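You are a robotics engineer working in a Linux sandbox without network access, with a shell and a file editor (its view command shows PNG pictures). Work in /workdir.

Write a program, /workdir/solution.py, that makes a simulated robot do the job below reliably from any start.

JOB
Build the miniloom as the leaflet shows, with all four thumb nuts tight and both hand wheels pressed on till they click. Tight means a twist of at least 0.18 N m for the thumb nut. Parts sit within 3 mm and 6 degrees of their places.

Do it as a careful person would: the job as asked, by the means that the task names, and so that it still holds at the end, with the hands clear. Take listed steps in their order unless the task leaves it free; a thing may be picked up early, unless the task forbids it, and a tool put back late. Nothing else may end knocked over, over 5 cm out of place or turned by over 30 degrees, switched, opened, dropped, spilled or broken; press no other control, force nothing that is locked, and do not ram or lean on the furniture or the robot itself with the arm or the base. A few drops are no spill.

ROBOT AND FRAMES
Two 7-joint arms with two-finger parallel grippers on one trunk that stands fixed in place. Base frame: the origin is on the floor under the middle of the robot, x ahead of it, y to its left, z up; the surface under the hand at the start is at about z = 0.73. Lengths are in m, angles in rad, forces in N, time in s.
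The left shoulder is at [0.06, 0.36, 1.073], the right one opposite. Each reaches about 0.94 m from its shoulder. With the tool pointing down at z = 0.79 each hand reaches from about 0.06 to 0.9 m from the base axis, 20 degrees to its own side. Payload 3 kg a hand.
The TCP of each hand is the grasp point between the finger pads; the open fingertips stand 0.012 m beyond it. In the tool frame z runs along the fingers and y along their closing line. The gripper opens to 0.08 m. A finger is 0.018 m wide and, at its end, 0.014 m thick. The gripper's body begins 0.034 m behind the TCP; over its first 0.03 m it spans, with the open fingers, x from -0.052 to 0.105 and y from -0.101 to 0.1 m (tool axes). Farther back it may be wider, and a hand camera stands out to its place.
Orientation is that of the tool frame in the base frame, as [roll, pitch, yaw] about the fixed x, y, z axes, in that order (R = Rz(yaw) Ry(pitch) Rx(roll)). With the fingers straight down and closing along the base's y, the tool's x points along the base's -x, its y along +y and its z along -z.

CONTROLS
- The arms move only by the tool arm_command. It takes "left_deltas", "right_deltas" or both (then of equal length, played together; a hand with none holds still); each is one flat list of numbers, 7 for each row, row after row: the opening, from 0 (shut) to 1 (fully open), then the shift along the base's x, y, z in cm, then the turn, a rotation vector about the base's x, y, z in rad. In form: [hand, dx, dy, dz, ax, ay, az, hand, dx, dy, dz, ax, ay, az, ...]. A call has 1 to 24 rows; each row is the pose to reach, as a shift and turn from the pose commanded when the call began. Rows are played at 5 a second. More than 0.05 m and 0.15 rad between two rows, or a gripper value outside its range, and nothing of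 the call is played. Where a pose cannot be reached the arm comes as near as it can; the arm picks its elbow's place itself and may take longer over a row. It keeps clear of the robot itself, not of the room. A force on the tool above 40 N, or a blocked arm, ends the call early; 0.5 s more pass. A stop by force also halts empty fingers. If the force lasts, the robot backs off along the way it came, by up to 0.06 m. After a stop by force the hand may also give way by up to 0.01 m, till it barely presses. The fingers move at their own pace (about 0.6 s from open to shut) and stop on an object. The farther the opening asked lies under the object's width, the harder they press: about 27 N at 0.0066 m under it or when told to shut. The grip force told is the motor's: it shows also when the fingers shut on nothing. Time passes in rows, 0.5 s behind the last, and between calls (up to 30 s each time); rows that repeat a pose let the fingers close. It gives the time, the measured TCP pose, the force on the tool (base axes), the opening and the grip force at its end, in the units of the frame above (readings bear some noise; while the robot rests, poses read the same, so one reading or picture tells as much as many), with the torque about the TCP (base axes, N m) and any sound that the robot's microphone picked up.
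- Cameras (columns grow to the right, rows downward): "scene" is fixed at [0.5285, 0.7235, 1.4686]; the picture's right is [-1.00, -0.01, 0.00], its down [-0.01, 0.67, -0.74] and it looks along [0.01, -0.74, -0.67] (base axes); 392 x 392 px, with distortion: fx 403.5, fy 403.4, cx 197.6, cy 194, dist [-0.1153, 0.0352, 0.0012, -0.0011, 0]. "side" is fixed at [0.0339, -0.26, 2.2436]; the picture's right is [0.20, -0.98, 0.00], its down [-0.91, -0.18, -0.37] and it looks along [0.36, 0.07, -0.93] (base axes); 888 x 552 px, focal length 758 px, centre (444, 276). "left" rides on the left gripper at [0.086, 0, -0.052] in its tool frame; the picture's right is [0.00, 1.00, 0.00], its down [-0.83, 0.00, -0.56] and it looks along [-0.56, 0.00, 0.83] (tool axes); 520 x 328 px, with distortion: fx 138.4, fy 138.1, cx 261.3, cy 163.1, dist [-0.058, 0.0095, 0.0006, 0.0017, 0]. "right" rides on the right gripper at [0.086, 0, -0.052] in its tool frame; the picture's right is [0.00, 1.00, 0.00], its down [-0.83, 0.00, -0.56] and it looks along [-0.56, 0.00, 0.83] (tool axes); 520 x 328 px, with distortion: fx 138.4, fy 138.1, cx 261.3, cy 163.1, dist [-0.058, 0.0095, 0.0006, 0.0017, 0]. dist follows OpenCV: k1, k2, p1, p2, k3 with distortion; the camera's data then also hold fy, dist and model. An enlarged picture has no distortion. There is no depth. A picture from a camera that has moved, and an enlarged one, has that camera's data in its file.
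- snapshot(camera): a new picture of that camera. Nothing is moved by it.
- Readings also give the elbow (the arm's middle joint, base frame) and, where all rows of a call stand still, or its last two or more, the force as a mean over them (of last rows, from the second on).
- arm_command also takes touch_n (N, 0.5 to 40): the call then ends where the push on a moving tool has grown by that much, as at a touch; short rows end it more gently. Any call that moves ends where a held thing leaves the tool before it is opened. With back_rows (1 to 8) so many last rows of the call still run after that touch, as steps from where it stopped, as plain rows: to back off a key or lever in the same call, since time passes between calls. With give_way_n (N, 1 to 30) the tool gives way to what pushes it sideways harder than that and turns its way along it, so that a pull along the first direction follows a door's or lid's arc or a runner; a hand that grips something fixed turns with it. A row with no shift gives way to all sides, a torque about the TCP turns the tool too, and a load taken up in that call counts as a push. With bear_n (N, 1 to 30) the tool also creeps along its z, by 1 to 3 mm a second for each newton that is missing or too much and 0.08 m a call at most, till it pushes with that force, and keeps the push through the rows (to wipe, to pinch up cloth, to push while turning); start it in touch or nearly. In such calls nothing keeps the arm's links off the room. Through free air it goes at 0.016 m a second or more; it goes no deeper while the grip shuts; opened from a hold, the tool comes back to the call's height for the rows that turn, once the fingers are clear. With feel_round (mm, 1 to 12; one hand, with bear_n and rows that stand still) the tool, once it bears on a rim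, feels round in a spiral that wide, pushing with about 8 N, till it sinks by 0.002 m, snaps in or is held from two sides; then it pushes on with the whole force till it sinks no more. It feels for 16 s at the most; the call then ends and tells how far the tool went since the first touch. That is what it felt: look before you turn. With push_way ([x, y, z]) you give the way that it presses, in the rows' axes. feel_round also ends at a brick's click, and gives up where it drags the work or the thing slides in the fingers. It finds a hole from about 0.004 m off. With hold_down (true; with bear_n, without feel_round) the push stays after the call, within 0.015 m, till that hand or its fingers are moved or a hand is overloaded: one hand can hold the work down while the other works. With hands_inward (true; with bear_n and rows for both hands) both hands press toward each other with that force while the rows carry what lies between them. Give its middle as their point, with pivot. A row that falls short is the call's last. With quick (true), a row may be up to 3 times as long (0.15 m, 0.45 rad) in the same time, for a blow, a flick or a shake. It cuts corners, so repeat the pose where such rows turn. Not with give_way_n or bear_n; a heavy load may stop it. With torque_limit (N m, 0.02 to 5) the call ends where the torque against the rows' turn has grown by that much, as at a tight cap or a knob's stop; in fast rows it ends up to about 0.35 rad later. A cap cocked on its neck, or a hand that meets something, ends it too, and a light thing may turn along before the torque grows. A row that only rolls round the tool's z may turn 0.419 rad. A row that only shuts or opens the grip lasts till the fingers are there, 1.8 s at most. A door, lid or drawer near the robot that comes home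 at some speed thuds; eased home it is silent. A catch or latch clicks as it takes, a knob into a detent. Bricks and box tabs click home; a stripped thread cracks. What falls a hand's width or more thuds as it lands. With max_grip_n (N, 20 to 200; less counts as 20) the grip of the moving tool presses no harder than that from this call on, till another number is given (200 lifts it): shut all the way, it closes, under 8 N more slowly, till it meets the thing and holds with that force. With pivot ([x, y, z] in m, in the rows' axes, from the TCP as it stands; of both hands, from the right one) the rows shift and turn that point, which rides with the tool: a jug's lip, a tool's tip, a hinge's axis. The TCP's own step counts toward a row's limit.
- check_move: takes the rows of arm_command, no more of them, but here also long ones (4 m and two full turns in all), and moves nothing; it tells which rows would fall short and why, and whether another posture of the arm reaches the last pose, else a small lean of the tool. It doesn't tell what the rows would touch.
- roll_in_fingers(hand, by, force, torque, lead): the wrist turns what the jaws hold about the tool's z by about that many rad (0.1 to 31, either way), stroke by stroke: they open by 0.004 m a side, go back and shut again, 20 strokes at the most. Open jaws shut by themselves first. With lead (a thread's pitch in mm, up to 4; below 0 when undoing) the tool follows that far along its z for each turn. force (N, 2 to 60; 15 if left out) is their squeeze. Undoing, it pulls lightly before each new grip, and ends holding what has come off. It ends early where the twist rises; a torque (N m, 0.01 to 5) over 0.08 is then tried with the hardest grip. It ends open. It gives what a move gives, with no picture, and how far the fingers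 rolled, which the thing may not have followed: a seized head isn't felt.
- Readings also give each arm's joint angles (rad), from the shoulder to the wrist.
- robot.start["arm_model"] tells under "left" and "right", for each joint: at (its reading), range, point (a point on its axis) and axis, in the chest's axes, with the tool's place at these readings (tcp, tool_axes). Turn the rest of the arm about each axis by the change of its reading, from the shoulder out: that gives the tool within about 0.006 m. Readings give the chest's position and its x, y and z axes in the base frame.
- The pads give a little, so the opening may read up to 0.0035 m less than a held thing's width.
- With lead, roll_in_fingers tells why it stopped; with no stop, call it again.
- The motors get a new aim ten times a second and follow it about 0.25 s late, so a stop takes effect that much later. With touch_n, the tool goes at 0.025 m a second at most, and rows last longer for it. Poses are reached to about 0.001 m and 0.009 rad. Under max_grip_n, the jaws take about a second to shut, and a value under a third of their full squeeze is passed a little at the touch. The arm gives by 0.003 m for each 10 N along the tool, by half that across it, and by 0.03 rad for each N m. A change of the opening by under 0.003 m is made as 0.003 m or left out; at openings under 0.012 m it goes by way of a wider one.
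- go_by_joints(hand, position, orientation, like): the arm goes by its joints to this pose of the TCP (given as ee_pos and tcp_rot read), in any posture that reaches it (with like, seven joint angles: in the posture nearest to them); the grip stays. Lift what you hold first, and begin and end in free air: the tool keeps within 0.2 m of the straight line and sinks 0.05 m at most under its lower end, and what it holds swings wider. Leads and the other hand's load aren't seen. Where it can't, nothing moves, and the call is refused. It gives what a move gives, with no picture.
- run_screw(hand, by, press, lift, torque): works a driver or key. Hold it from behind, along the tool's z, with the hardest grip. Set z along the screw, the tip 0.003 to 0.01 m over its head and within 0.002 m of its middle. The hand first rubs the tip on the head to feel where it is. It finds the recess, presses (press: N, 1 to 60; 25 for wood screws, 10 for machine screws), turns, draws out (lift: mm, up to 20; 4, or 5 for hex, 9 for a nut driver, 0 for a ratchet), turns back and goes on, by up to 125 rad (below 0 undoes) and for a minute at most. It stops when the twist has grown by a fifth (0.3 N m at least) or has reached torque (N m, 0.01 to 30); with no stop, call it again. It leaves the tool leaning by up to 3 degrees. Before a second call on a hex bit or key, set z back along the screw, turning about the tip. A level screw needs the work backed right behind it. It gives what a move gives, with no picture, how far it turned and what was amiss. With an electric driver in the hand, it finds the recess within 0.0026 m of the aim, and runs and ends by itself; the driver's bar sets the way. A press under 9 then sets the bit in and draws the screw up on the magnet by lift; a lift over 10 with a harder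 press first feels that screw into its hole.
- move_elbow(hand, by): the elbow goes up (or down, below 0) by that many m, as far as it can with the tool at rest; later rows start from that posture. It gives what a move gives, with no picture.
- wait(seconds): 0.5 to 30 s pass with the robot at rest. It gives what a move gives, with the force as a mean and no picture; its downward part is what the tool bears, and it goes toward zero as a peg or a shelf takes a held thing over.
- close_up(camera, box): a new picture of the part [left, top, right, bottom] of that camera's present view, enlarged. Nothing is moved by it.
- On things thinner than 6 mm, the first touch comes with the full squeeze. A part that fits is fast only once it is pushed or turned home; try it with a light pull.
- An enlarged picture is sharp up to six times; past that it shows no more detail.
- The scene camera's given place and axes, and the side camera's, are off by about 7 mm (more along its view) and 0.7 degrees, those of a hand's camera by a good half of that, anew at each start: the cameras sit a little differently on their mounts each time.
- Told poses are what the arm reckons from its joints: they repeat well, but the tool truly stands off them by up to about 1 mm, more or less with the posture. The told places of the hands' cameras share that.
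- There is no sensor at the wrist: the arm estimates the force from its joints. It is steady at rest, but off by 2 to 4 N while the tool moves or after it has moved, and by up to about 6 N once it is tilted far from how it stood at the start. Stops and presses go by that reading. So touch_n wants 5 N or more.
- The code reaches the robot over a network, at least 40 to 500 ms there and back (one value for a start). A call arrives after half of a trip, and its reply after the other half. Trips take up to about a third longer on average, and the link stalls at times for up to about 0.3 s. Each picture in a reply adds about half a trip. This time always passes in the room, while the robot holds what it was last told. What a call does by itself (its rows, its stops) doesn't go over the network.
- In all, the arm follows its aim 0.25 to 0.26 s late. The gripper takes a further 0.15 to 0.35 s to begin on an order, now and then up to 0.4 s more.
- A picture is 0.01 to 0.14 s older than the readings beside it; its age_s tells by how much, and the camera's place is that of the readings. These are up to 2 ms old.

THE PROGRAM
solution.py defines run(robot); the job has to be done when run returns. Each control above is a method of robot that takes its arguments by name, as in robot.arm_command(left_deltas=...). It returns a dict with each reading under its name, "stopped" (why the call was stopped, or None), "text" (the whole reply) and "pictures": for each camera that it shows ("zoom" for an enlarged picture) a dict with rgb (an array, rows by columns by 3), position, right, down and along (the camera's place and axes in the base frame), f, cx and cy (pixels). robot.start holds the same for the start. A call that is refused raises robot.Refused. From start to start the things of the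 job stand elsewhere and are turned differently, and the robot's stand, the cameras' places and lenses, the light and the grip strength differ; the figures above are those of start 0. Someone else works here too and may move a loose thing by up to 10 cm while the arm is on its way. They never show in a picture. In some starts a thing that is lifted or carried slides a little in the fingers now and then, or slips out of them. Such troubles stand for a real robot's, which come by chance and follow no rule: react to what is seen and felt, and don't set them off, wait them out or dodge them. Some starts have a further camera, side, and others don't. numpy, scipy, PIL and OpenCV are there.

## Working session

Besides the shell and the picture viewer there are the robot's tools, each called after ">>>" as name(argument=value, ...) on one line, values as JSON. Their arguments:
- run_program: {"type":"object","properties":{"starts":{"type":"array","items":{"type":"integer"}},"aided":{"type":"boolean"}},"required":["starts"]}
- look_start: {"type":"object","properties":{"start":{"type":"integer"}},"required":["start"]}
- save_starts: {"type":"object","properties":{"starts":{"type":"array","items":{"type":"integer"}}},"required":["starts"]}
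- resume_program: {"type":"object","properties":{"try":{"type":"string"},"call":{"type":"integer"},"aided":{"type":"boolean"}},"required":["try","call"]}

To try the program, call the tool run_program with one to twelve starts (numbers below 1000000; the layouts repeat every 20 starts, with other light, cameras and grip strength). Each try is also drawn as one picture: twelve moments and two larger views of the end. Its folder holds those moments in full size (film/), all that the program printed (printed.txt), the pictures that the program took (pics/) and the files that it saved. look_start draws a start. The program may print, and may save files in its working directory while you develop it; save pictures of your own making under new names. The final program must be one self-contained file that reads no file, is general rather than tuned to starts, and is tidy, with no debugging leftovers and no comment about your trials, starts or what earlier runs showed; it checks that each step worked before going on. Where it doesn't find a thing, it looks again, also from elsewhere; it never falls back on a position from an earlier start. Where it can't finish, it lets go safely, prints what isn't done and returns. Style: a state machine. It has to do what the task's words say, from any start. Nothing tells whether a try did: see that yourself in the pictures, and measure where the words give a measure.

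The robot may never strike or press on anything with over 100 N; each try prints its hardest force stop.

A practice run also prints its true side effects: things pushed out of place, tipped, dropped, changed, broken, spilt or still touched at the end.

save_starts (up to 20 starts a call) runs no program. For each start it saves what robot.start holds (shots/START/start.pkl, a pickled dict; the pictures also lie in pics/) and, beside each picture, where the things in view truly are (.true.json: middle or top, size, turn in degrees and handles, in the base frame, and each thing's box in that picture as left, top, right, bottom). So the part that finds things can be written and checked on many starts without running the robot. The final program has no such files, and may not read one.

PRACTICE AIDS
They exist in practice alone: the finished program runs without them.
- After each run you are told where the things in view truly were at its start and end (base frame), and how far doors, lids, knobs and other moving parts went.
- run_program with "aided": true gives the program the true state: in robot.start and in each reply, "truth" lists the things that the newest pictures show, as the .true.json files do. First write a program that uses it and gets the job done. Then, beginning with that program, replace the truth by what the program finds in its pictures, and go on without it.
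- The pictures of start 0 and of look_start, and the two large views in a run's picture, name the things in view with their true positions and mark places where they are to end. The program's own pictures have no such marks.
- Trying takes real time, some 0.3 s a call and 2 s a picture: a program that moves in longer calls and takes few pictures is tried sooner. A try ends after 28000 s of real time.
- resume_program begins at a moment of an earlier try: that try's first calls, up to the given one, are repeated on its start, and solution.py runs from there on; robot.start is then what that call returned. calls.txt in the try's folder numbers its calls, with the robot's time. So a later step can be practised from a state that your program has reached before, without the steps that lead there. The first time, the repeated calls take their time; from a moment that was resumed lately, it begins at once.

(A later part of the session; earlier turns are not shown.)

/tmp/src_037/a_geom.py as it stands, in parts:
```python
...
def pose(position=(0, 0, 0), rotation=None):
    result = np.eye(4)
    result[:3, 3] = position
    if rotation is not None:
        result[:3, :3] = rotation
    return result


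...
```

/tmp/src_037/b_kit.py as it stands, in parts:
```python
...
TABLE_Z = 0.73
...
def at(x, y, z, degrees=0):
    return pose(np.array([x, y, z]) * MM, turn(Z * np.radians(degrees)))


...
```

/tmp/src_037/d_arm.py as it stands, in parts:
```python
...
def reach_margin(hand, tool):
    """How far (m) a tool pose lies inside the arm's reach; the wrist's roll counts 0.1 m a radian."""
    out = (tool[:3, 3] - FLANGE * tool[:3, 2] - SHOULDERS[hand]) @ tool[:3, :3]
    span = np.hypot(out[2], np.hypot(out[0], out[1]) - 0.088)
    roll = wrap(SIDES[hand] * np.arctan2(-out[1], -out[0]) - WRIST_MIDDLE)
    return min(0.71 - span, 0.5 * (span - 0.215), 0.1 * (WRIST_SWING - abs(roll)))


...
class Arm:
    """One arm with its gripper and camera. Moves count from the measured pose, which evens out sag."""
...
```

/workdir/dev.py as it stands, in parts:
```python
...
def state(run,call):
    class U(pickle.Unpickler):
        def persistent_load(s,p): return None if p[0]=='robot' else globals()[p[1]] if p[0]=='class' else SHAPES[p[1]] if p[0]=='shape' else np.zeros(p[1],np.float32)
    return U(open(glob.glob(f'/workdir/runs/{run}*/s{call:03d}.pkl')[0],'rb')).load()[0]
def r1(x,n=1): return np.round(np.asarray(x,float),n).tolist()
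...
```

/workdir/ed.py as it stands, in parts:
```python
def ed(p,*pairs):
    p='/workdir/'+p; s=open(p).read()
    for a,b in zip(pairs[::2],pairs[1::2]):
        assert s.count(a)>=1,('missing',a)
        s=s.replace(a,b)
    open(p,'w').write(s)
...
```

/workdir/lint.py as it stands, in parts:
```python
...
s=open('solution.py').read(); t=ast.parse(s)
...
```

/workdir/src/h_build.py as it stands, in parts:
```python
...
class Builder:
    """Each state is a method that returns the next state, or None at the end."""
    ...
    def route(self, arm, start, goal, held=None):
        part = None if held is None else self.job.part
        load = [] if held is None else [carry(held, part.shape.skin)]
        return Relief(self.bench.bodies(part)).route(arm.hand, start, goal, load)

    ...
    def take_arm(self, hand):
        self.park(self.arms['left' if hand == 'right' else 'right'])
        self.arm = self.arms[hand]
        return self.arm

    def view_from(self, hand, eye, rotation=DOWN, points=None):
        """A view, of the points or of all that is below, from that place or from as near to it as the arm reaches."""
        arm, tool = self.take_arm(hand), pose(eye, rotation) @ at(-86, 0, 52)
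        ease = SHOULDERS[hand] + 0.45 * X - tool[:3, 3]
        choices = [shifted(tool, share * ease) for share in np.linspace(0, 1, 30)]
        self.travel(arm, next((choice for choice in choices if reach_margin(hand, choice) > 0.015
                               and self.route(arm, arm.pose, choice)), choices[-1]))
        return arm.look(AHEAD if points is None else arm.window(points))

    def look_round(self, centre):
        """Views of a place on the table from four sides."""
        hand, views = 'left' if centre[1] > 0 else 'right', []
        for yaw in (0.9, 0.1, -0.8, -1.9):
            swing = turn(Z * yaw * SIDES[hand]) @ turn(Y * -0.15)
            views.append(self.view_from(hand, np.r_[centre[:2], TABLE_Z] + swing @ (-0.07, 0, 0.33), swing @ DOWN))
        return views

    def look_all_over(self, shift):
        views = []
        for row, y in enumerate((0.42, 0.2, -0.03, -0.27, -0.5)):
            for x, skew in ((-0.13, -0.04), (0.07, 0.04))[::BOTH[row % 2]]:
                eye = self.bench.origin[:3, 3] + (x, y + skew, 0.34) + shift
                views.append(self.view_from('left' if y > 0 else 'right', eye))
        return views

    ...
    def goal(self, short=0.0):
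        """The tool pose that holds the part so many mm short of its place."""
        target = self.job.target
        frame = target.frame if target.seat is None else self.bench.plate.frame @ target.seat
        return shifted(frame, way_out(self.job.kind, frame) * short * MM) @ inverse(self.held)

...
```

```bash
cd /workdir && python3 - <<'E'
from ed import *
ed('src/h_build.py',
'''        arm, tool = self.take_arm(hand), pose(eye, rotation) @ at(-86, 0, 52)
''','''        def easily_reached(place):
            way = reach_margin(hand, place) > 0.015 and self.route(arm, arm.pose, place)
            return way and way[-2][2, 3] < TABLE_Z + 0.48

        arm, tool = self.take_arm(hand), pose(eye, rotation) @ at(-86, 0, 52)
''',
'''        self.travel(arm, next((choice for choice in choices if reach_margin(hand, choice) > 0.015
                               and self.route(arm, arm.pose, choice)), choices[-1]))
''','''        self.travel(arm, next(filter(easily_reached, choices), choices[-1]))
''')
E
cat > /tmp/c4.py <<'E'
from dev import *
B=state('043_start357',434)
def travel(s,arm,goal,held=None):
    way=s.route(arm,arm.pose,goal); print(arm.hand,r1(goal[:3,3],3),'height',way and r1(way[-2][2,3],3)); arm.pose=goal
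Builder.travel=travel; Arm.look=lambda a,w:None
B.look_round(B.leads[0]); B.look_round(np.array([.6,-.77,.73])); B.look_all_over((0.04,-0.1,-0.03))
E
python3 /tmp/c4.py; ./build.sh; python3 lint.py
```

```text
right [0.308, -0.661, 1.007] height 1.007
right [0.298, -0.679, 1.007] height 1.007
right [0.306, -0.7, 1.007] height 1.007
right [0.345, -0.682, 1.012] height 1.012
right [0.576, -0.71, 1.014] height 1.014
right [0.563, -0.697, 1.019] height 1.019
right [0.567, -0.7, 1.021] height 1.021
right [0.581, -0.675, 1.025] height 1.025
right [0.42, -0.56, 1.14] height 1.14
left [0.551, 0.245, 1.008] height 1.008
left [0.751, 0.325, 1.008] height 1.008
left [0.751, 0.105, 1.008] height 1.008
left [0.551, 0.025, 1.008] height 1.008
left [0.32, 0.7, 1.12] height 1.12
right [0.551, -0.205, 1.008] height 1.008
right [0.751, -0.125, 1.008] height 1.008
right [0.751, -0.365, 1.008] height 1.008
right [0.551, -0.445, 1.008] height 1.008
right [0.551, -0.675, 1.008] height 1.008
right [0.751, -0.595, 1.008] height 1.008
undefined set() unused set()
self? set() long [] 2266
```

```bash
cd /workdir && rm -rf /tmp/src_045 && cp -r src /tmp/src_045 && cmp <(cat src/*.py) solution.py
```

```text
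(no output)
```

>>> run_program(starts=[411,412,413,414,415,416,417,418,419,420,423,427])

```text
start 411: the program ran to its end; ended at 2470 s after 1298 calls; force stops 0; side effects: none; picture: runs/045_start411/film.png
truly, at the start (base frame, m): side frame middle [0.68, 0.095, 0.79], turned -90.0 degrees; keeper strip middle [0.672, 0.148, 0.735], turned -88.0 degrees; cross rail middle [0.698, 0.194, 0.736], turned 0.0 degrees; loom beam middle [0.692, 0.267, 0.743], turned -88.0 degrees; heddle block middle [0.45, 0.378, 0.76], turned -12.0 degrees; side frame middle [0.68, -0.265, 0.79], turned -90.0 degrees; keeper strip middle [0.661, -0.311, 0.735], turned -94.0 degrees; cross rail middle [0.679, -0.357, 0.736], turned 0.0 degrees; loom beam middle [0.625, -0.4, 0.743], turned -90.0 degrees; heddle block middle [0.465, -0.179, 0.76], turned -48.0 degrees; stretcher middle [0.619, 0.359, 0.745], turned -159.0 degrees; small heddle middle [0.68, -0.488, 0.773], turned 0.0 degrees; thumb nut middle [0.479, -0.052, 0.736], turned 163.0 degrees; thumb nut middle [0.51, 0.21, 0.736], turned 45.0 degrees; hand wheel middle [0.5, 0.29, 0.761], turned 90.0 degrees; thumb nut middle [0.485, 0.041, 0.736], turned 14.0 degrees
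truly, at the end (base frame, m): side frame middle [0.655, 0.013, 0.794], turned -90.0 degrees; keeper strip middle [0.654, 0.013, 0.821], turned -89.0 degrees; cross rail middle [0.763, -0.077, 0.832], turned -90.0 degrees; loom beam middle [0.59, -0.083, 0.795], turned 1.0 degrees; heddle block middle [0.654, 0.013, 0.847], turned 91.0 degrees; side frame middle [0.656, -0.166, 0.794], turned -90.0 degrees; keeper strip middle [0.656, -0.167, 0.821], turned 90.0 degrees; cross rail middle [0.547, -0.078, 0.832], turned 90.0 degrees; loom beam middle [0.72, -0.082, 0.795], turned 0.0 degrees; heddle block middle [0.656, -0.167, 0.847], turned -89.0 degrees; stretcher middle [0.655, -0.077, 0.775], turned 90.0 degrees; small heddle middle [0.662, -0.457, 0.744], turned 0.0 degrees; thumb nut middle [0.763, 0.014, 0.844], turned 81.0 degrees; thumb nut middle [0.547, 0.012, 0.844], turned 45.0 degrees; hand wheel middle [0.591, -0.186, 0.795], turned 1.0 degrees; thumb nut middle [0.764, -0.166, 0.844], turned -114.0 degrees
sight: stopped in row 4 (right hand): the held thing left the tool; the commanded pose is now the measured one
lay_down: the heddle had to be laid down
lay_down: the heddle had to be laid down
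lay_down: the heddle had to be laid down
lay_down: the heddle had to be laid down
lay_down: the heddle had to be laid down
lay_down: the heddle had to be laid down
lay_down: the heddle had to be laid down
lay_down: the heddle had to be laid down
lay_down: the heddle had to be laid down
lay_down: the heddle had to be laid down
lay_down: the heddle had to be laid down
lay_down: the heddle had to be laid down
lay_down: the heddle had to be laid down
lay_down: the heddle had to be laid down
lay_down: the heddle had to be laid down
lay_down: the heddle had to be laid down
lay_down: the heddle had to be laid down
lay_down: the heddle had to be laid down
lay_down: the heddle had to be laid down
lay_down: the heddle had to be laid down
lay_down: the heddle had to be laid down
lay_down: the heddle had to be laid down
lift: stopped in row 6 (right hand): the held thing left the tool; the commanded pose is now the measured one
lay_down: the heddle had to be laid down
not fitted: heddle

start 412: the program ran to its end; ended at 1774 s after 847 calls; force stops 0; side effects: none; picture: runs/045_start412/film.png
truly, at the start (base frame, m): side frame middle [0.58, 0.095, 0.79], turned -90.0 degrees; keeper strip middle [0.559, 0.06, 0.735], turned 91.0 degrees; cross rail middle [0.613, 0.17, 0.736], turned -2.0 degrees; loom beam middle [0.602, 0.26, 0.743], turned -86.0 degrees; heddle block middle [0.378, -0.124, 0.76], turned -59.0 degrees; side frame middle [0.58, -0.265, 0.79], turned -90.0 degrees; keeper strip middle [0.477, -0.323, 0.735], turned -86.0 degrees; cross rail middle [0.601, -0.376, 0.736], turned -3.0 degrees; loom beam middle [0.572, -0.431, 0.743], turned -92.0 degrees; heddle block middle [0.446, -0.627, 0.76], turned -92.0 degrees;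 stretcher middle [0.58, 0.318, 0.747], turned 0.0 degrees; small heddle middle [0.58, -0.488, 0.773], turned 0.0 degrees; thumb nut middle [0.389, 0.341, 0.736], turned 172.0 degrees; thumb nut middle [0.407, 0.214, 0.736], turned -112.0 degrees; hand wheel middle [0.4, 0.29, 0.761], turned 90.0 degrees; thumb nut middle [0.594, -0.571, 0.736], turned 2.0 degrees
truly, at the end (base frame, m): side frame middle [0.551, -0.172, 0.794], turned -91.0 degrees; keeper strip middle [0.552, 0.008, 0.821], turned 89.0 degrees; cross rail middle [0.445, -0.082, 0.832], turned -90.0 degrees; loom beam middle [0.487, -0.088, 0.795], turned 0.0 degrees; heddle block middle [0.552, 0.008, 0.847], turned -91.0 degrees; side frame middle [0.553, 0.007, 0.794], turned -91.0 degrees; keeper strip middle [0.552, -0.172, 0.821], turned -91.0 degrees; cross rail middle [0.66, -0.083, 0.832], turned -90.0 degrees; loom beam middle [0.617, -0.089, 0.795], turned -1.0 degrees; heddle block middle [0.552, -0.172, 0.847], turned -90.0 degrees; stretcher middle [0.552, -0.082, 0.775], turned -91.0 degrees; small heddle middle [0.553, -0.082, 0.841], turned 90.0 degrees; thumb nut middle [0.661, 0.006, 0.844], turned 149.0 degrees; thumb nut middle [0.445, 0.008, 0.844], turned -84.0 degrees; hand wheel middle [0.615, -0.192, 0.795], turned 179.0 degrees; thumb nut middle [0.443, -0.171, 0.844], turned 24.0 degrees
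grasp: the rail is not in the fingers
The miniloom is built.

start 413: the program ran to its end; ended at 1749 s after 775 calls; force stops 0; side effects: none; picture: runs/045_start413/film.png
truly, at the start (base frame, m): side frame middle [0.58, 0.145, 0.79], turned -90.0 degrees; keeper strip middle [0.562, 0.204, 0.735], turned -87.0 degrees; cross rail middle [0.577, 0.251, 0.736], turned 0.0 degrees; loom beam middle [0.643, 0.305, 0.743], turned -95.0 degrees; heddle block middle [0.472, 0.108, 0.76], turned 80.0 degrees; side frame middle [0.58, -0.215, 0.79], turned -90.0 degrees; keeper strip middle [0.609, -0.268, 0.735], turned -94.0 degrees; cross rail middle [0.597, -0.322, 0.736], turned 2.0 degrees; loom beam middle [0.565, -0.384, 0.743], turned -91.0 degrees; heddle block middle [0.383, -0.122, 0.76], turned -178.0 degrees; stretcher middle [0.568, 0.424, 0.745], turned -164.0 degrees; small heddle middle [0.58, -0.438, 0.773], turned 0.0 degrees; thumb nut middle [0.419, 0.249, 0.736], turned 15.0 degrees; thumb nut middle [0.377, 0.068, 0.736], turned -65.0 degrees; hand wheel middle [0.4, 0.34, 0.761], turned 90.0 degrees; thumb nut middle [0.399, -0.357, 0.736], turned -17.0 degrees
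truly, at the end (base frame, m): side frame middle [0.552, 0.058, 0.794], turned -89.0 degrees; keeper strip middle [0.552, 0.058, 0.821], turned -89.0 degrees; cross rail middle [0.445, -0.033, 0.832], turned -90.0 degrees; loom beam middle [0.487, -0.039, 0.795], turned 1.0 degrees; heddle block middle [0.552, 0.058, 0.847], turned 91.0 degrees; side frame middle [0.554, -0.121, 0.794], turned -89.0 degrees; keeper strip middle [0.554, -0.122, 0.821], turned 90.0 degrees; cross rail middle [0.66, -0.031, 0.832], turned -89.0 degrees; loom beam middle [0.617, -0.036, 0.795], turned 0.0 degrees; heddle block middle [0.554, -0.122, 0.847], turned -89.0 degrees; stretcher middle [0.553, -0.032, 0.775], turned 91.0 degrees; small heddle middle [0.553, -0.031, 0.841], turned 91.0 degrees; thumb nut middle [0.444, 0.057, 0.844], turned 21.0 degrees; thumb nut middle [0.66, 0.059, 0.844], turned -4.0 degrees; hand wheel middle [0.618, -0.14, 0.795], turned -180.0 degrees; thumb nut middle [0.446, -0.122, 0.844], turned -28.0 degrees
The miniloom is built.

start 414: the program ran to its end; ended at 1832 s after 858 calls; force stops 0; side effects: none; picture: runs/045_start414/film.png
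truly, at the start (base frame, m): side frame middle [0.58, 0.095, 0.79], turned -90.0 degrees; keeper strip middle [0.64, 0.147, 0.735], turned 97.0 degrees; cross rail middle [0.564, 0.207, 0.736], turned 1.0 degrees; loom beam middle [0.546, 0.27, 0.743], turned -100.0 degrees; heddle block middle [0.424, 0.208, 0.76], turned 121.0 degrees; side frame middle [0.58, -0.265, 0.79], turned -90.0 degrees; keeper strip middle [0.566, -0.553, 0.735], turned 97.0 degrees; cross rail middle [0.7, -0.36, 0.736], turned 12.0 degrees; loom beam middle [0.576, -0.437, 0.743], turned -90.0 degrees; heddle block middle [0.429, -0.412, 0.76], turned 163.0 degrees; stretcher middle [0.495, 0.337, 0.745], turned 4.0 degrees; small heddle middle [0.58, -0.488, 0.773], turned 0.0 degrees; thumb nut middle [0.374, -0.037, 0.736], turned -151.0 degrees; thumb nut middle [0.361, 0.33, 0.736], turned 111.0 degrees; hand wheel middle [0.4, 0.29, 0.761], turned 90.0 degrees; thumb nut middle [0.416, -0.323, 0.736], turned 57.0 degrees
truly, at the end (base frame, m): side frame middle [0.554, 0.008, 0.794], turned -90.0 degrees; keeper strip middle [0.554, 0.008, 0.821], turned -89.0 degrees; cross rail middle [0.663, -0.082, 0.832], turned -89.0 degrees; loom beam middle [0.489, -0.088, 0.795], turned 1.0 degrees; heddle block middle [0.554, 0.008, 0.847], turned -90.0 degrees; side frame middle [0.555, -0.172, 0.794], turned -90.0 degrees; keeper strip middle [0.555, -0.172, 0.821], turned -90.0 degrees; cross rail middle [0.447, -0.083, 0.832], turned 91.0 degrees; loom beam middle [0.62, -0.087, 0.795], turned 0.0 degrees; heddle block middle [0.556, -0.172, 0.847], turned -90.0 degrees; stretcher middle [0.554, -0.083, 0.775], turned -90.0 degrees; small heddle middle [0.555, -0.081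, 0.841], turned 90.0 degrees; thumb nut middle [0.662, 0.009, 0.844], turned 31.0 degrees; thumb nut middle [0.663, -0.171, 0.844], turned 39.0 degrees; hand wheel middle [0.491, -0.191, 0.795], turned -179.0 degrees; thumb nut middle [0.447, -0.173, 0.844], turned 3.0 degrees
sight: stopped in row 4 (left hand): the held thing left the tool; the commanded pose is now the measured one
sight: stopped in row 4 (right hand): the held thing left the tool; the commanded pose is now the measured one
The miniloom is built.

start 415: the program ran to its end; ended at 1576 s after 875 calls; force stops 0; side effects: none; picture: runs/045_start415/film.png
truly, at the start (base frame, m): side frame middle [0.48, 0.195, 0.79], turned -90.0 degrees; keeper strip middle [0.5, 0.25, 0.735], turned -90.0 degrees; cross rail middle [0.441, 0.293, 0.736], turned -2.0 degrees; loom beam middle [0.452, 0.369, 0.743], turned -83.0 degrees; heddle block middle [0.307, 0.269, 0.76], turned 169.0 degrees; side frame middle [0.48, -0.165, 0.79], turned -90.0 degrees; keeper strip middle [0.496, -0.211, 0.735], turned -89.0 degrees; cross rail middle [0.506, -0.469, 0.736], turned -165.0 degrees; loom beam middle [0.476, -0.332, 0.743], turned -89.0 degrees; heddle block middle [0.481, -0.27, 0.76], turned -109.0 degrees; stretcher middle [0.496, 0.461, 0.745], turned -177.0 degrees; small heddle middle [0.48, -0.388, 0.773], turned 0.0 degrees; thumb nut middle [0.348, 0.452, 0.736], turned -116.0 degrees; thumb nut middle [0.283, 0.119, 0.736], turned -90.0 degrees; hand wheel middle [0.3, 0.39, 0.761], turned 90.0 degrees; thumb nut middle [0.343, -0.431, 0.736], turned -90.0 degrees
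truly, at the end (base frame, m): side frame middle [0.453, 0.115, 0.794], turned -90.0 degrees; keeper strip middle [0.453, 0.115, 0.821], turned -90.0 degrees; cross rail middle [0.346, 0.026, 0.832], turned -90.0 degrees; loom beam middle [0.389, 0.02, 0.795], turned 0.0 degrees; heddle block middle [0.454, -0.065, 0.847], turned -90.0 degrees; side frame middle [0.453, -0.065, 0.794], turned -90.0 degrees; keeper strip middle [0.454, -0.065, 0.821], turned -90.0 degrees; cross rail middle [0.561, 0.025, 0.832], turned -90.0 degrees; loom beam middle [0.519, 0.019, 0.795], turned 0.0 degrees; heddle block middle [0.453, 0.115, 0.847], turned -90.0 degrees; stretcher middle [0.454, 0.025, 0.775], turned 90.0 degrees; small heddle middle [0.454, 0.026, 0.841], turned 90.0 degrees; thumb nut middle [0.345, -0.065, 0.844], turned 128.0 degrees; thumb nut middle [0.561, 0.115, 0.844], turned -28.0 degrees; hand wheel middle [0.388, -0.084, 0.795], turned 180.0 degrees; thumb nut middle [0.561, -0.065, 0.844], turned 100.0 degrees
The miniloom is built.

start 416: the program ran to its end; ended at 1737 s after 869 calls; force stops 0; side effects: none; picture: runs/045_start416/film.png
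truly, at the start (base frame, m): side frame middle [0.63, 0.095, 0.79], turned -90.0 degrees; keeper strip middle [0.634, 0.147, 0.735], turned -89.0 degrees; cross rail middle [0.618, 0.191, 0.736], turned 2.0 degrees; loom beam middle [0.659, 0.269, 0.743], turned -92.0 degrees; heddle block middle [0.524, 0.252, 0.76], turned -19.0 degrees; side frame middle [0.63, -0.265, 0.79], turned -90.0 degrees; keeper strip middle [0.657, -0.311, 0.735], turned -91.0 degrees; cross rail middle [0.542, -0.579, 0.736], turned 10.0 degrees; loom beam middle [0.732, -0.395, 0.743], turned -77.0 degrees; heddle block middle [0.414, -0.191, 0.76], turned -142.0 degrees; stretcher middle [0.63, 0.318, 0.747], turned 0.0 degrees; small heddle middle [0.63, -0.488, 0.773], turned 0.0 degrees; thumb nut middle [0.434, 0.23, 0.736], turned 140.0 degrees; thumb nut middle [0.43, -0.04, 0.736], turned -142.0 degrees; hand wheel middle [0.45, 0.29, 0.761], turned 90.0 degrees; thumb nut middle [0.522, -0.389, 0.736], turned -128.0 degrees
truly, at the end (base frame, m): side frame middle [0.608, 0.011, 0.794], turned -89.0 degrees; keeper strip middle [0.609, 0.011, 0.821], turned 91.0 degrees; cross rail middle [0.502, -0.08, 0.832], turned -90.0 degrees; loom beam middle [0.545, -0.085, 0.795], turned 1.0 degrees; heddle block middle [0.611, -0.169, 0.847], turned 90.0 degrees; side frame middle [0.61, -0.169, 0.794], turned -90.0 degrees; keeper strip middle [0.611, -0.169, 0.821], turned 90.0 degrees; cross rail middle [0.717, -0.078, 0.832], turned 91.0 degrees; loom beam middle [0.675, -0.083, 0.795], turned 1.0 degrees; heddle block middle [0.609, 0.012, 0.847], turned -90.0 degrees; stretcher middle [0.61, -0.079, 0.775], turned -89.0 degrees; small heddle middle [0.61, -0.079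, 0.841], turned 90.0 degrees; thumb nut middle [0.5, 0.01, 0.844], turned 3.0 degrees; thumb nut middle [0.716, 0.013, 0.844], turned -7.0 degrees; hand wheel middle [0.676, -0.186, 0.795], turned -179.0 degrees; thumb nut middle [0.718, -0.168, 0.844], turned -124.0 degrees
sight: stopped in row 11 (left hand): the held thing left the tool; the commanded pose is now the measured one
The miniloom is built.

start 417: the program ran to its end; ended at 1806 s after 908 calls; force stops 0; side effects: none; picture: runs/045_start417/film.png
truly, at the start (base frame, m): side frame middle [0.58, 0.145, 0.79], turned -90.0 degrees; keeper strip middle [0.548, 0.18, 0.735], turned -90.0 degrees; cross rail middle [0.382, 0.01, 0.736], turned 97.0 degrees; loom beam middle [0.685, 0.282, 0.743], turned -88.0 degrees; heddle block middle [0.576, 0.231, 0.76], turned -48.0 degrees; side frame middle [0.58, -0.215, 0.79], turned -90.0 degrees; keeper strip middle [0.521, -0.537, 0.735], turned -86.0 degrees; cross rail middle [0.616, -0.27, 0.736], turned 5.0 degrees; loom beam middle [0.568, -0.394, 0.743], turned -84.0 degrees; heddle block middle [0.475, -0.325, 0.76], turned 119.0 degrees; stretcher middle [0.558, 0.411, 0.745], turned -20.0 degrees; small heddle middle [0.58, -0.438, 0.773], turned 0.0 degrees; thumb nut middle [0.47, 0.311, 0.736], turned -18.0 degrees; thumb nut middle [0.375, 0.181, 0.736], turned -164.0 degrees; hand wheel middle [0.4, 0.34, 0.761], turned 90.0 degrees; thumb nut middle [0.371, -0.133, 0.736], turned 2.0 degrees
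truly, at the end (base frame, m): side frame middle [0.555, 0.057, 0.794], turned -90.0 degrees; keeper strip middle [0.555, 0.057, 0.821], turned -90.0 degrees; cross rail middle [0.662, -0.032, 0.832], turned 90.0 degrees; loom beam middle [0.49, -0.038, 0.795], turned 0.0 degrees; heddle block middle [0.555, -0.122, 0.847], turned -90.0 degrees; side frame middle [0.555, -0.122, 0.794], turned -90.0 degrees; keeper strip middle [0.555, -0.122, 0.821], turned -90.0 degrees; cross rail middle [0.446, -0.033, 0.832], turned 90.0 degrees; loom beam middle [0.619, -0.038, 0.795], turned 0.0 degrees; heddle block middle [0.555, 0.058, 0.847], turned 90.0 degrees; stretcher middle [0.555, -0.033, 0.775], turned -90.0 degrees; small heddle middle [0.555, -0.031, 0.841], turned 90.0 degrees; thumb nut middle [0.663, 0.057, 0.844], turned -68.0 degrees; thumb nut middle [0.447, 0.058, 0.844], turned 172.0 degrees; hand wheel middle [0.619, -0.141, 0.795], turned 0.0 degrees; thumb nut middle [0.663, -0.122, 0.844], turned 65.0 degrees
sight: stopped in row 5 (left hand): the held thing left the tool; the commanded pose is now the measured one
carry: stopped in row 8 (right hand): the held thing left the tool; the commanded pose is now the measured one
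sight: the rail has turned too far in the fingers
set_down: something is in the way of the rail
check: the rail is not where it was put
sight: stopped in row 4 (left hand): the held thing left the tool; the commanded pose is now the measured one
lift: stopped in row 6 (left hand): the held thing left the tool; the commanded pose is now the measured one
The miniloom is built.

start 418: the program ran to its end; ended at 1843 s after 812 calls; force stops 0; side effects: none; picture: runs/045_start418/film.png
truly, at the start (base frame, m): side frame middle [0.68, 0.145, 0.79], turned -90.0 degrees; keeper strip middle [0.707, 0.204, 0.735], turned -92.0 degrees; cross rail middle [0.718, 0.11, 0.736], turned -179.0 degrees; loom beam middle [0.617, 0.261, 0.743], turned -84.0 degrees; heddle block middle [0.47, -0.048, 0.76], turned 155.0 degrees; side frame middle [0.68, -0.215, 0.79], turned -90.0 degrees; keeper strip middle [0.656, -0.276, 0.735], turned -88.0 degrees; cross rail middle [0.68, -0.318, 0.736], turned 0.0 degrees; loom beam middle [0.659, -0.366, 0.743], turned -92.0 degrees; heddle block middle [0.597, -0.58, 0.76], turned 76.0 degrees; stretcher middle [0.699, 0.412, 0.745], turned -5.0 degrees; small heddle middle [0.68, -0.438, 0.773], turned 0.0 degrees; thumb nut middle [0.479, 0.081, 0.736], turned 47.0 degrees; thumb nut middle [0.623, 0.33, 0.736], turned -48.0 degrees; hand wheel middle [0.5, 0.34, 0.761], turned 90.0 degrees; thumb nut middle [0.679, -0.494, 0.736], turned 144.0 degrees
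truly, at the end (base frame, m): side frame middle [0.651, -0.116, 0.794], turned -88.0 degrees; keeper strip middle [0.645, 0.063, 0.821], turned -88.0 degrees; cross rail middle [0.756, -0.023, 0.832], turned -89.0 degrees; loom beam middle [0.583, -0.034, 0.795], turned 2.0 degrees; heddle block middle [0.644, 0.063, 0.847], turned 92.0 degrees; side frame middle [0.645, 0.063, 0.794], turned -88.0 degrees; keeper strip middle [0.65, -0.117, 0.821], turned 92.0 degrees; cross rail middle [0.539, -0.03, 0.832], turned 92.0 degrees; loom beam middle [0.713, -0.03, 0.795], turned 2.0 degrees; heddle block middle [0.65, -0.117, 0.847], turned 92.0 degrees; stretcher middle [0.648, -0.026, 0.775], turned -88.0 degrees; small heddle middle [0.647, -0.026, 0.841], turned 92.0 degrees; thumb nut middle [0.753, 0.067, 0.844], turned 105.0 degrees; thumb nut middle [0.537, 0.06, 0.844], turned 1.0 degrees; hand wheel middle [0.716, -0.133, 0.795], turned -178.0 degrees; thumb nut middle [0.758, -0.112, 0.844], turned 49.0 degrees
The miniloom is built.

start 419: the program ran to its end; ended at 1626 s after 785 calls; force stops 0; side effects: none; picture: runs/045_start419/film.png
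truly, at the start (base frame, m): side frame middle [0.63, 0.145, 0.79], turned -90.0 degrees; keeper strip middle [0.637, 0.221, 0.735], turned -89.0 degrees; cross rail middle [0.586, 0.268, 0.736], turned 0.0 degrees; loom beam middle [0.66, 0.316, 0.743], turned -93.0 degrees; heddle block middle [0.504, 0.108, 0.76], turned 101.0 degrees; side frame middle [0.63, -0.215, 0.79], turned -90.0 degrees; keeper strip middle [0.583, -0.263, 0.735], turned -90.0 degrees; cross rail middle [0.65, -0.32, 0.736], turned 0.0 degrees; loom beam middle [0.619, -0.377, 0.743], turned -83.0 degrees; heddle block middle [0.406, -0.223, 0.76], turned -127.0 degrees; stretcher middle [0.602, 0.409, 0.745], turned 18.0 degrees; small heddle middle [0.63, -0.438, 0.773], turned 0.0 degrees; thumb nut middle [0.512, 0.324, 0.736], turned 34.0 degrees; thumb nut middle [0.401, 0.137, 0.736], turned -15.0 degrees; hand wheel middle [0.45, 0.34, 0.761], turned 90.0 degrees; thumb nut middle [0.476, -0.548, 0.736], turned -50.0 degrees
truly, at the end (base frame, m): side frame middle [0.597, 0.058, 0.794], turned -88.0 degrees; keeper strip middle [0.597, 0.058, 0.821], turned -88.0 degrees; cross rail middle [0.493, -0.035, 0.832], turned -88.0 degrees; loom beam middle [0.536, -0.039, 0.795], turned 2.0 degrees; heddle block middle [0.598, 0.058, 0.847], turned 92.0 degrees; side frame middle [0.603, -0.121, 0.794], turned -88.0 degrees; keeper strip middle [0.604, -0.121, 0.821], turned -88.0 degrees; cross rail middle [0.708, -0.027, 0.832], turned 92.0 degrees; loom beam middle [0.665, -0.035, 0.795], turned 2.0 degrees; heddle block middle [0.604, -0.121, 0.847], turned 92.0 degrees; stretcher middle [0.6, -0.031, 0.775], turned 92.0 degrees; small heddle middle [0.601, -0.032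, 0.841], turned 92.0 degrees; thumb nut middle [0.705, 0.062, 0.844], turned -58.0 degrees; thumb nut middle [0.489, 0.055, 0.844], turned -117.0 degrees; hand wheel middle [0.539, -0.142, 0.795], turned 2.0 degrees; thumb nut middle [0.495, -0.124, 0.844], turned -18.0 degrees
The miniloom is built.

start 420: the program ran to its end; ended at 1507 s after 810 calls; force stops 0; side effects: none; picture: runs/045_start420/film.png
truly, at the start (base frame, m): side frame middle [0.68, 0.045, 0.79], turned -90.0 degrees; keeper strip middle [0.691, 0.093, 0.735], turned -87.0 degrees; cross rail middle [0.703, 0.141, 0.736], turned 1.0 degrees; loom beam middle [0.703, 0.22, 0.743], turned -97.0 degrees; heddle block middle [0.602, 0.313, 0.76], turned -46.0 degrees; side frame middle [0.68, -0.315, 0.79], turned -90.0 degrees; keeper strip middle [0.657, -0.39, 0.735], turned 79.0 degrees; cross rail middle [0.753, -0.667, 0.736], turned 151.0 degrees; loom beam middle [0.679, -0.474, 0.743], turned -101.0 degrees; heddle block middle [0.505, -0.468, 0.76], turned 53.0 degrees; stretcher middle [0.68, 0.268, 0.747], turned 0.0 degrees; small heddle middle [0.68, -0.538, 0.773], turned 0.0 degrees; thumb nut middle [0.473, -0.066, 0.736], turned -161.0 degrees; thumb nut middle [0.481, -0.122, 0.736], turned -179.0 degrees; hand wheel middle [0.5, 0.24, 0.761], turned 90.0 degrees; thumb nut middle [0.498, -0.61, 0.736], turned -148.0 degrees
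truly, at the end (base frame, m): side frame middle [0.659, -0.027, 0.794], turned -91.0 degrees; keeper strip middle [0.659, -0.027, 0.821], turned 89.0 degrees; cross rail middle [0.765, -0.119, 0.832], turned 89.0 degrees; loom beam middle [0.592, -0.12, 0.795], turned -1.0 degrees; heddle block middle [0.659, -0.027, 0.847], turned 89.0 degrees; side frame middle [0.655, -0.206, 0.794], turned -91.0 degrees; keeper strip middle [0.655, -0.207, 0.821], turned -91.0 degrees; cross rail middle [0.549, -0.114, 0.832], turned -91.0 degrees; loom beam middle [0.722, -0.124, 0.795], turned -2.0 degrees; heddle block middle [0.656, -0.207, 0.847], turned 89.0 degrees; stretcher middle [0.657, -0.116, 0.775], turned -91.0 degrees; small heddle middle [0.658, -0.117, 0.841], turned 89.0 degrees; thumb nut middle [0.763, -0.209, 0.844], turned -101.0 degrees; thumb nut middle [0.767, -0.029, 0.844], turned -98.0 degrees; hand wheel middle [0.719, -0.227, 0.795], turned 178.0 degrees; thumb nut middle [0.551, -0.024, 0.844], turned 45.0 degrees
lift: stopped in row 6 (right hand): the held thing left the tool; the commanded pose is now the measured one
The miniloom is built.

start 423: the program ran to its end; ended at 1704 s after 916 calls; force stops 0; side effects: none; picture: runs/045_start423/film.png
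truly, at the start (base frame, m): side frame middle [0.43, 0.245, 0.79], turned -90.0 degrees; keeper strip middle [0.423, 0.294, 0.735], turned -88.0 degrees; cross rail middle [0.42, 0.349, 0.736], turned 2.0 degrees; loom beam middle [0.524, 0.418, 0.743], turned -87.0 degrees; heddle block middle [0.229, 0.077, 0.76], turned -54.0 degrees; side frame middle [0.43, -0.115, 0.79], turned -90.0 degrees; keeper strip middle [0.389, -0.168, 0.735], turned -91.0 degrees; cross rail middle [0.383, -0.217, 0.736], turned -7.0 degrees; loom beam middle [0.524, -0.287, 0.743], turned -90.0 degrees; heddle block middle [0.245, -0.237, 0.76], turned -139.0 degrees; stretcher middle [0.43, 0.468, 0.747], turned 0.0 degrees; small heddle middle [0.43, -0.338, 0.773], turned 0.0 degrees; thumb nut middle [0.226, 0.2, 0.736], turned 171.0 degrees; thumb nut middle [0.26, 0.314, 0.736], turned 122.0 degrees; hand wheel middle [0.25, 0.44, 0.761], turned 90.0 degrees; thumb nut middle [0.326, -0.284, 0.736], turned 105.0 degrees
truly, at the end (base frame, m): side frame middle [0.399, 0.163, 0.794], turned -90.0 degrees; keeper strip middle [0.4, 0.162, 0.821], turned 90.0 degrees; cross rail middle [0.293, 0.072, 0.832], turned -89.0 degrees; loom beam middle [0.336, 0.067, 0.795], turned 1.0 degrees; heddle block middle [0.4, 0.163, 0.847], turned 90.0 degrees; side frame middle [0.401, -0.017, 0.794], turned -90.0 degrees; keeper strip middle [0.401, -0.017, 0.821], turned 90.0 degrees; cross rail middle [0.509, 0.073, 0.832], turned 91.0 degrees; loom beam middle [0.466, 0.068, 0.795], turned 1.0 degrees; heddle block middle [0.401, -0.017, 0.847], turned 90.0 degrees; stretcher middle [0.401, 0.072, 0.775], turned -89.0 degrees; small heddle middle [0.401, 0.073, 0.841], turned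 91.0 degrees; thumb nut middle [0.509, -0.016, 0.844], turned 140.0 degrees; thumb nut middle [0.293, -0.018, 0.844], turned 96.0 degrees; hand wheel middle [0.337, -0.037, 0.795], turned 1.0 degrees; thumb nut middle [0.507, 0.163, 0.844], turned -148.0 degrees
lift: stopped in row 6 (right hand): the held thing left the tool; the commanded pose is now the measured one
sight: stopped in row 4 (left hand): the held thing left the tool; the commanded pose is now the measured one
The miniloom is built.

start 427: the program ran to its end; ended at 1588 s after 875 calls; force stops 0; side effects: none; picture: runs/045_start427/film.png
truly, at the start (base frame, m): side frame middle [0.43, 0.145, 0.79], turned -90.0 degrees; keeper strip middle [0.508, 0.194, 0.735], turned 92.0 degrees; cross rail middle [0.435, 0.257, 0.736], turned 4.0 degrees; loom beam middle [0.469, 0.327, 0.743], turned -78.0 degrees; heddle block middle [0.25, 0.292, 0.76], turned -166.0 degrees; side frame middle [0.43, -0.215, 0.79], turned -90.0 degrees; keeper strip middle [0.4, -0.265, 0.735], turned -87.0 degrees; cross rail middle [0.413, -0.536, 0.736], turned 164.0 degrees; loom beam middle [0.438, -0.385, 0.743], turned -91.0 degrees; heddle block middle [0.393, -0.325, 0.76], turned 170.0 degrees; stretcher middle [0.473, 0.394, 0.745], turned 2.0 degrees; small heddle middle [0.43, -0.438, 0.773], turned 0.0 degrees; thumb nut middle [0.23, 0.075, 0.736], turned 68.0 degrees; thumb nut middle [0.305, 0.104, 0.736], turned -80.0 degrees; hand wheel middle [0.25, 0.34, 0.761], turned 90.0 degrees; thumb nut middle [0.215, -0.219, 0.736], turned 29.0 degrees
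truly, at the end (base frame, m): side frame middle [0.405, 0.056, 0.794], turned -90.0 degrees; keeper strip middle [0.405, 0.056, 0.821], turned -89.0 degrees; cross rail middle [0.298, -0.033, 0.832], turned -90.0 degrees; loom beam middle [0.341, -0.039, 0.795], turned 0.0 degrees; heddle block middle [0.405, -0.123, 0.847], turned -90.0 degrees; side frame middle [0.406, -0.124, 0.794], turned -90.0 degrees; keeper strip middle [0.405, -0.123, 0.821], turned 90.0 degrees; cross rail middle [0.513, -0.033, 0.832], turned 90.0 degrees; loom beam middle [0.47, -0.039, 0.795], turned 0.0 degrees; heddle block middle [0.405, 0.056, 0.847], turned -90.0 degrees; stretcher middle [0.406, -0.033, 0.775], turned 90.0 degrees; small heddle middle [0.404, -0.032, 0.841], turned 90.0 degrees; thumb nut middle [0.513, 0.057, 0.844], turned -76.0 degrees; thumb nut middle [0.514, -0.123, 0.844], turned -129.0 degrees; hand wheel middle [0.47, -0.142, 0.795], turned 0.0 degrees; thumb nut middle [0.297, 0.056, 0.844], turned 107.0 degrees
approach: the arm fell short
The miniloom is built.
```

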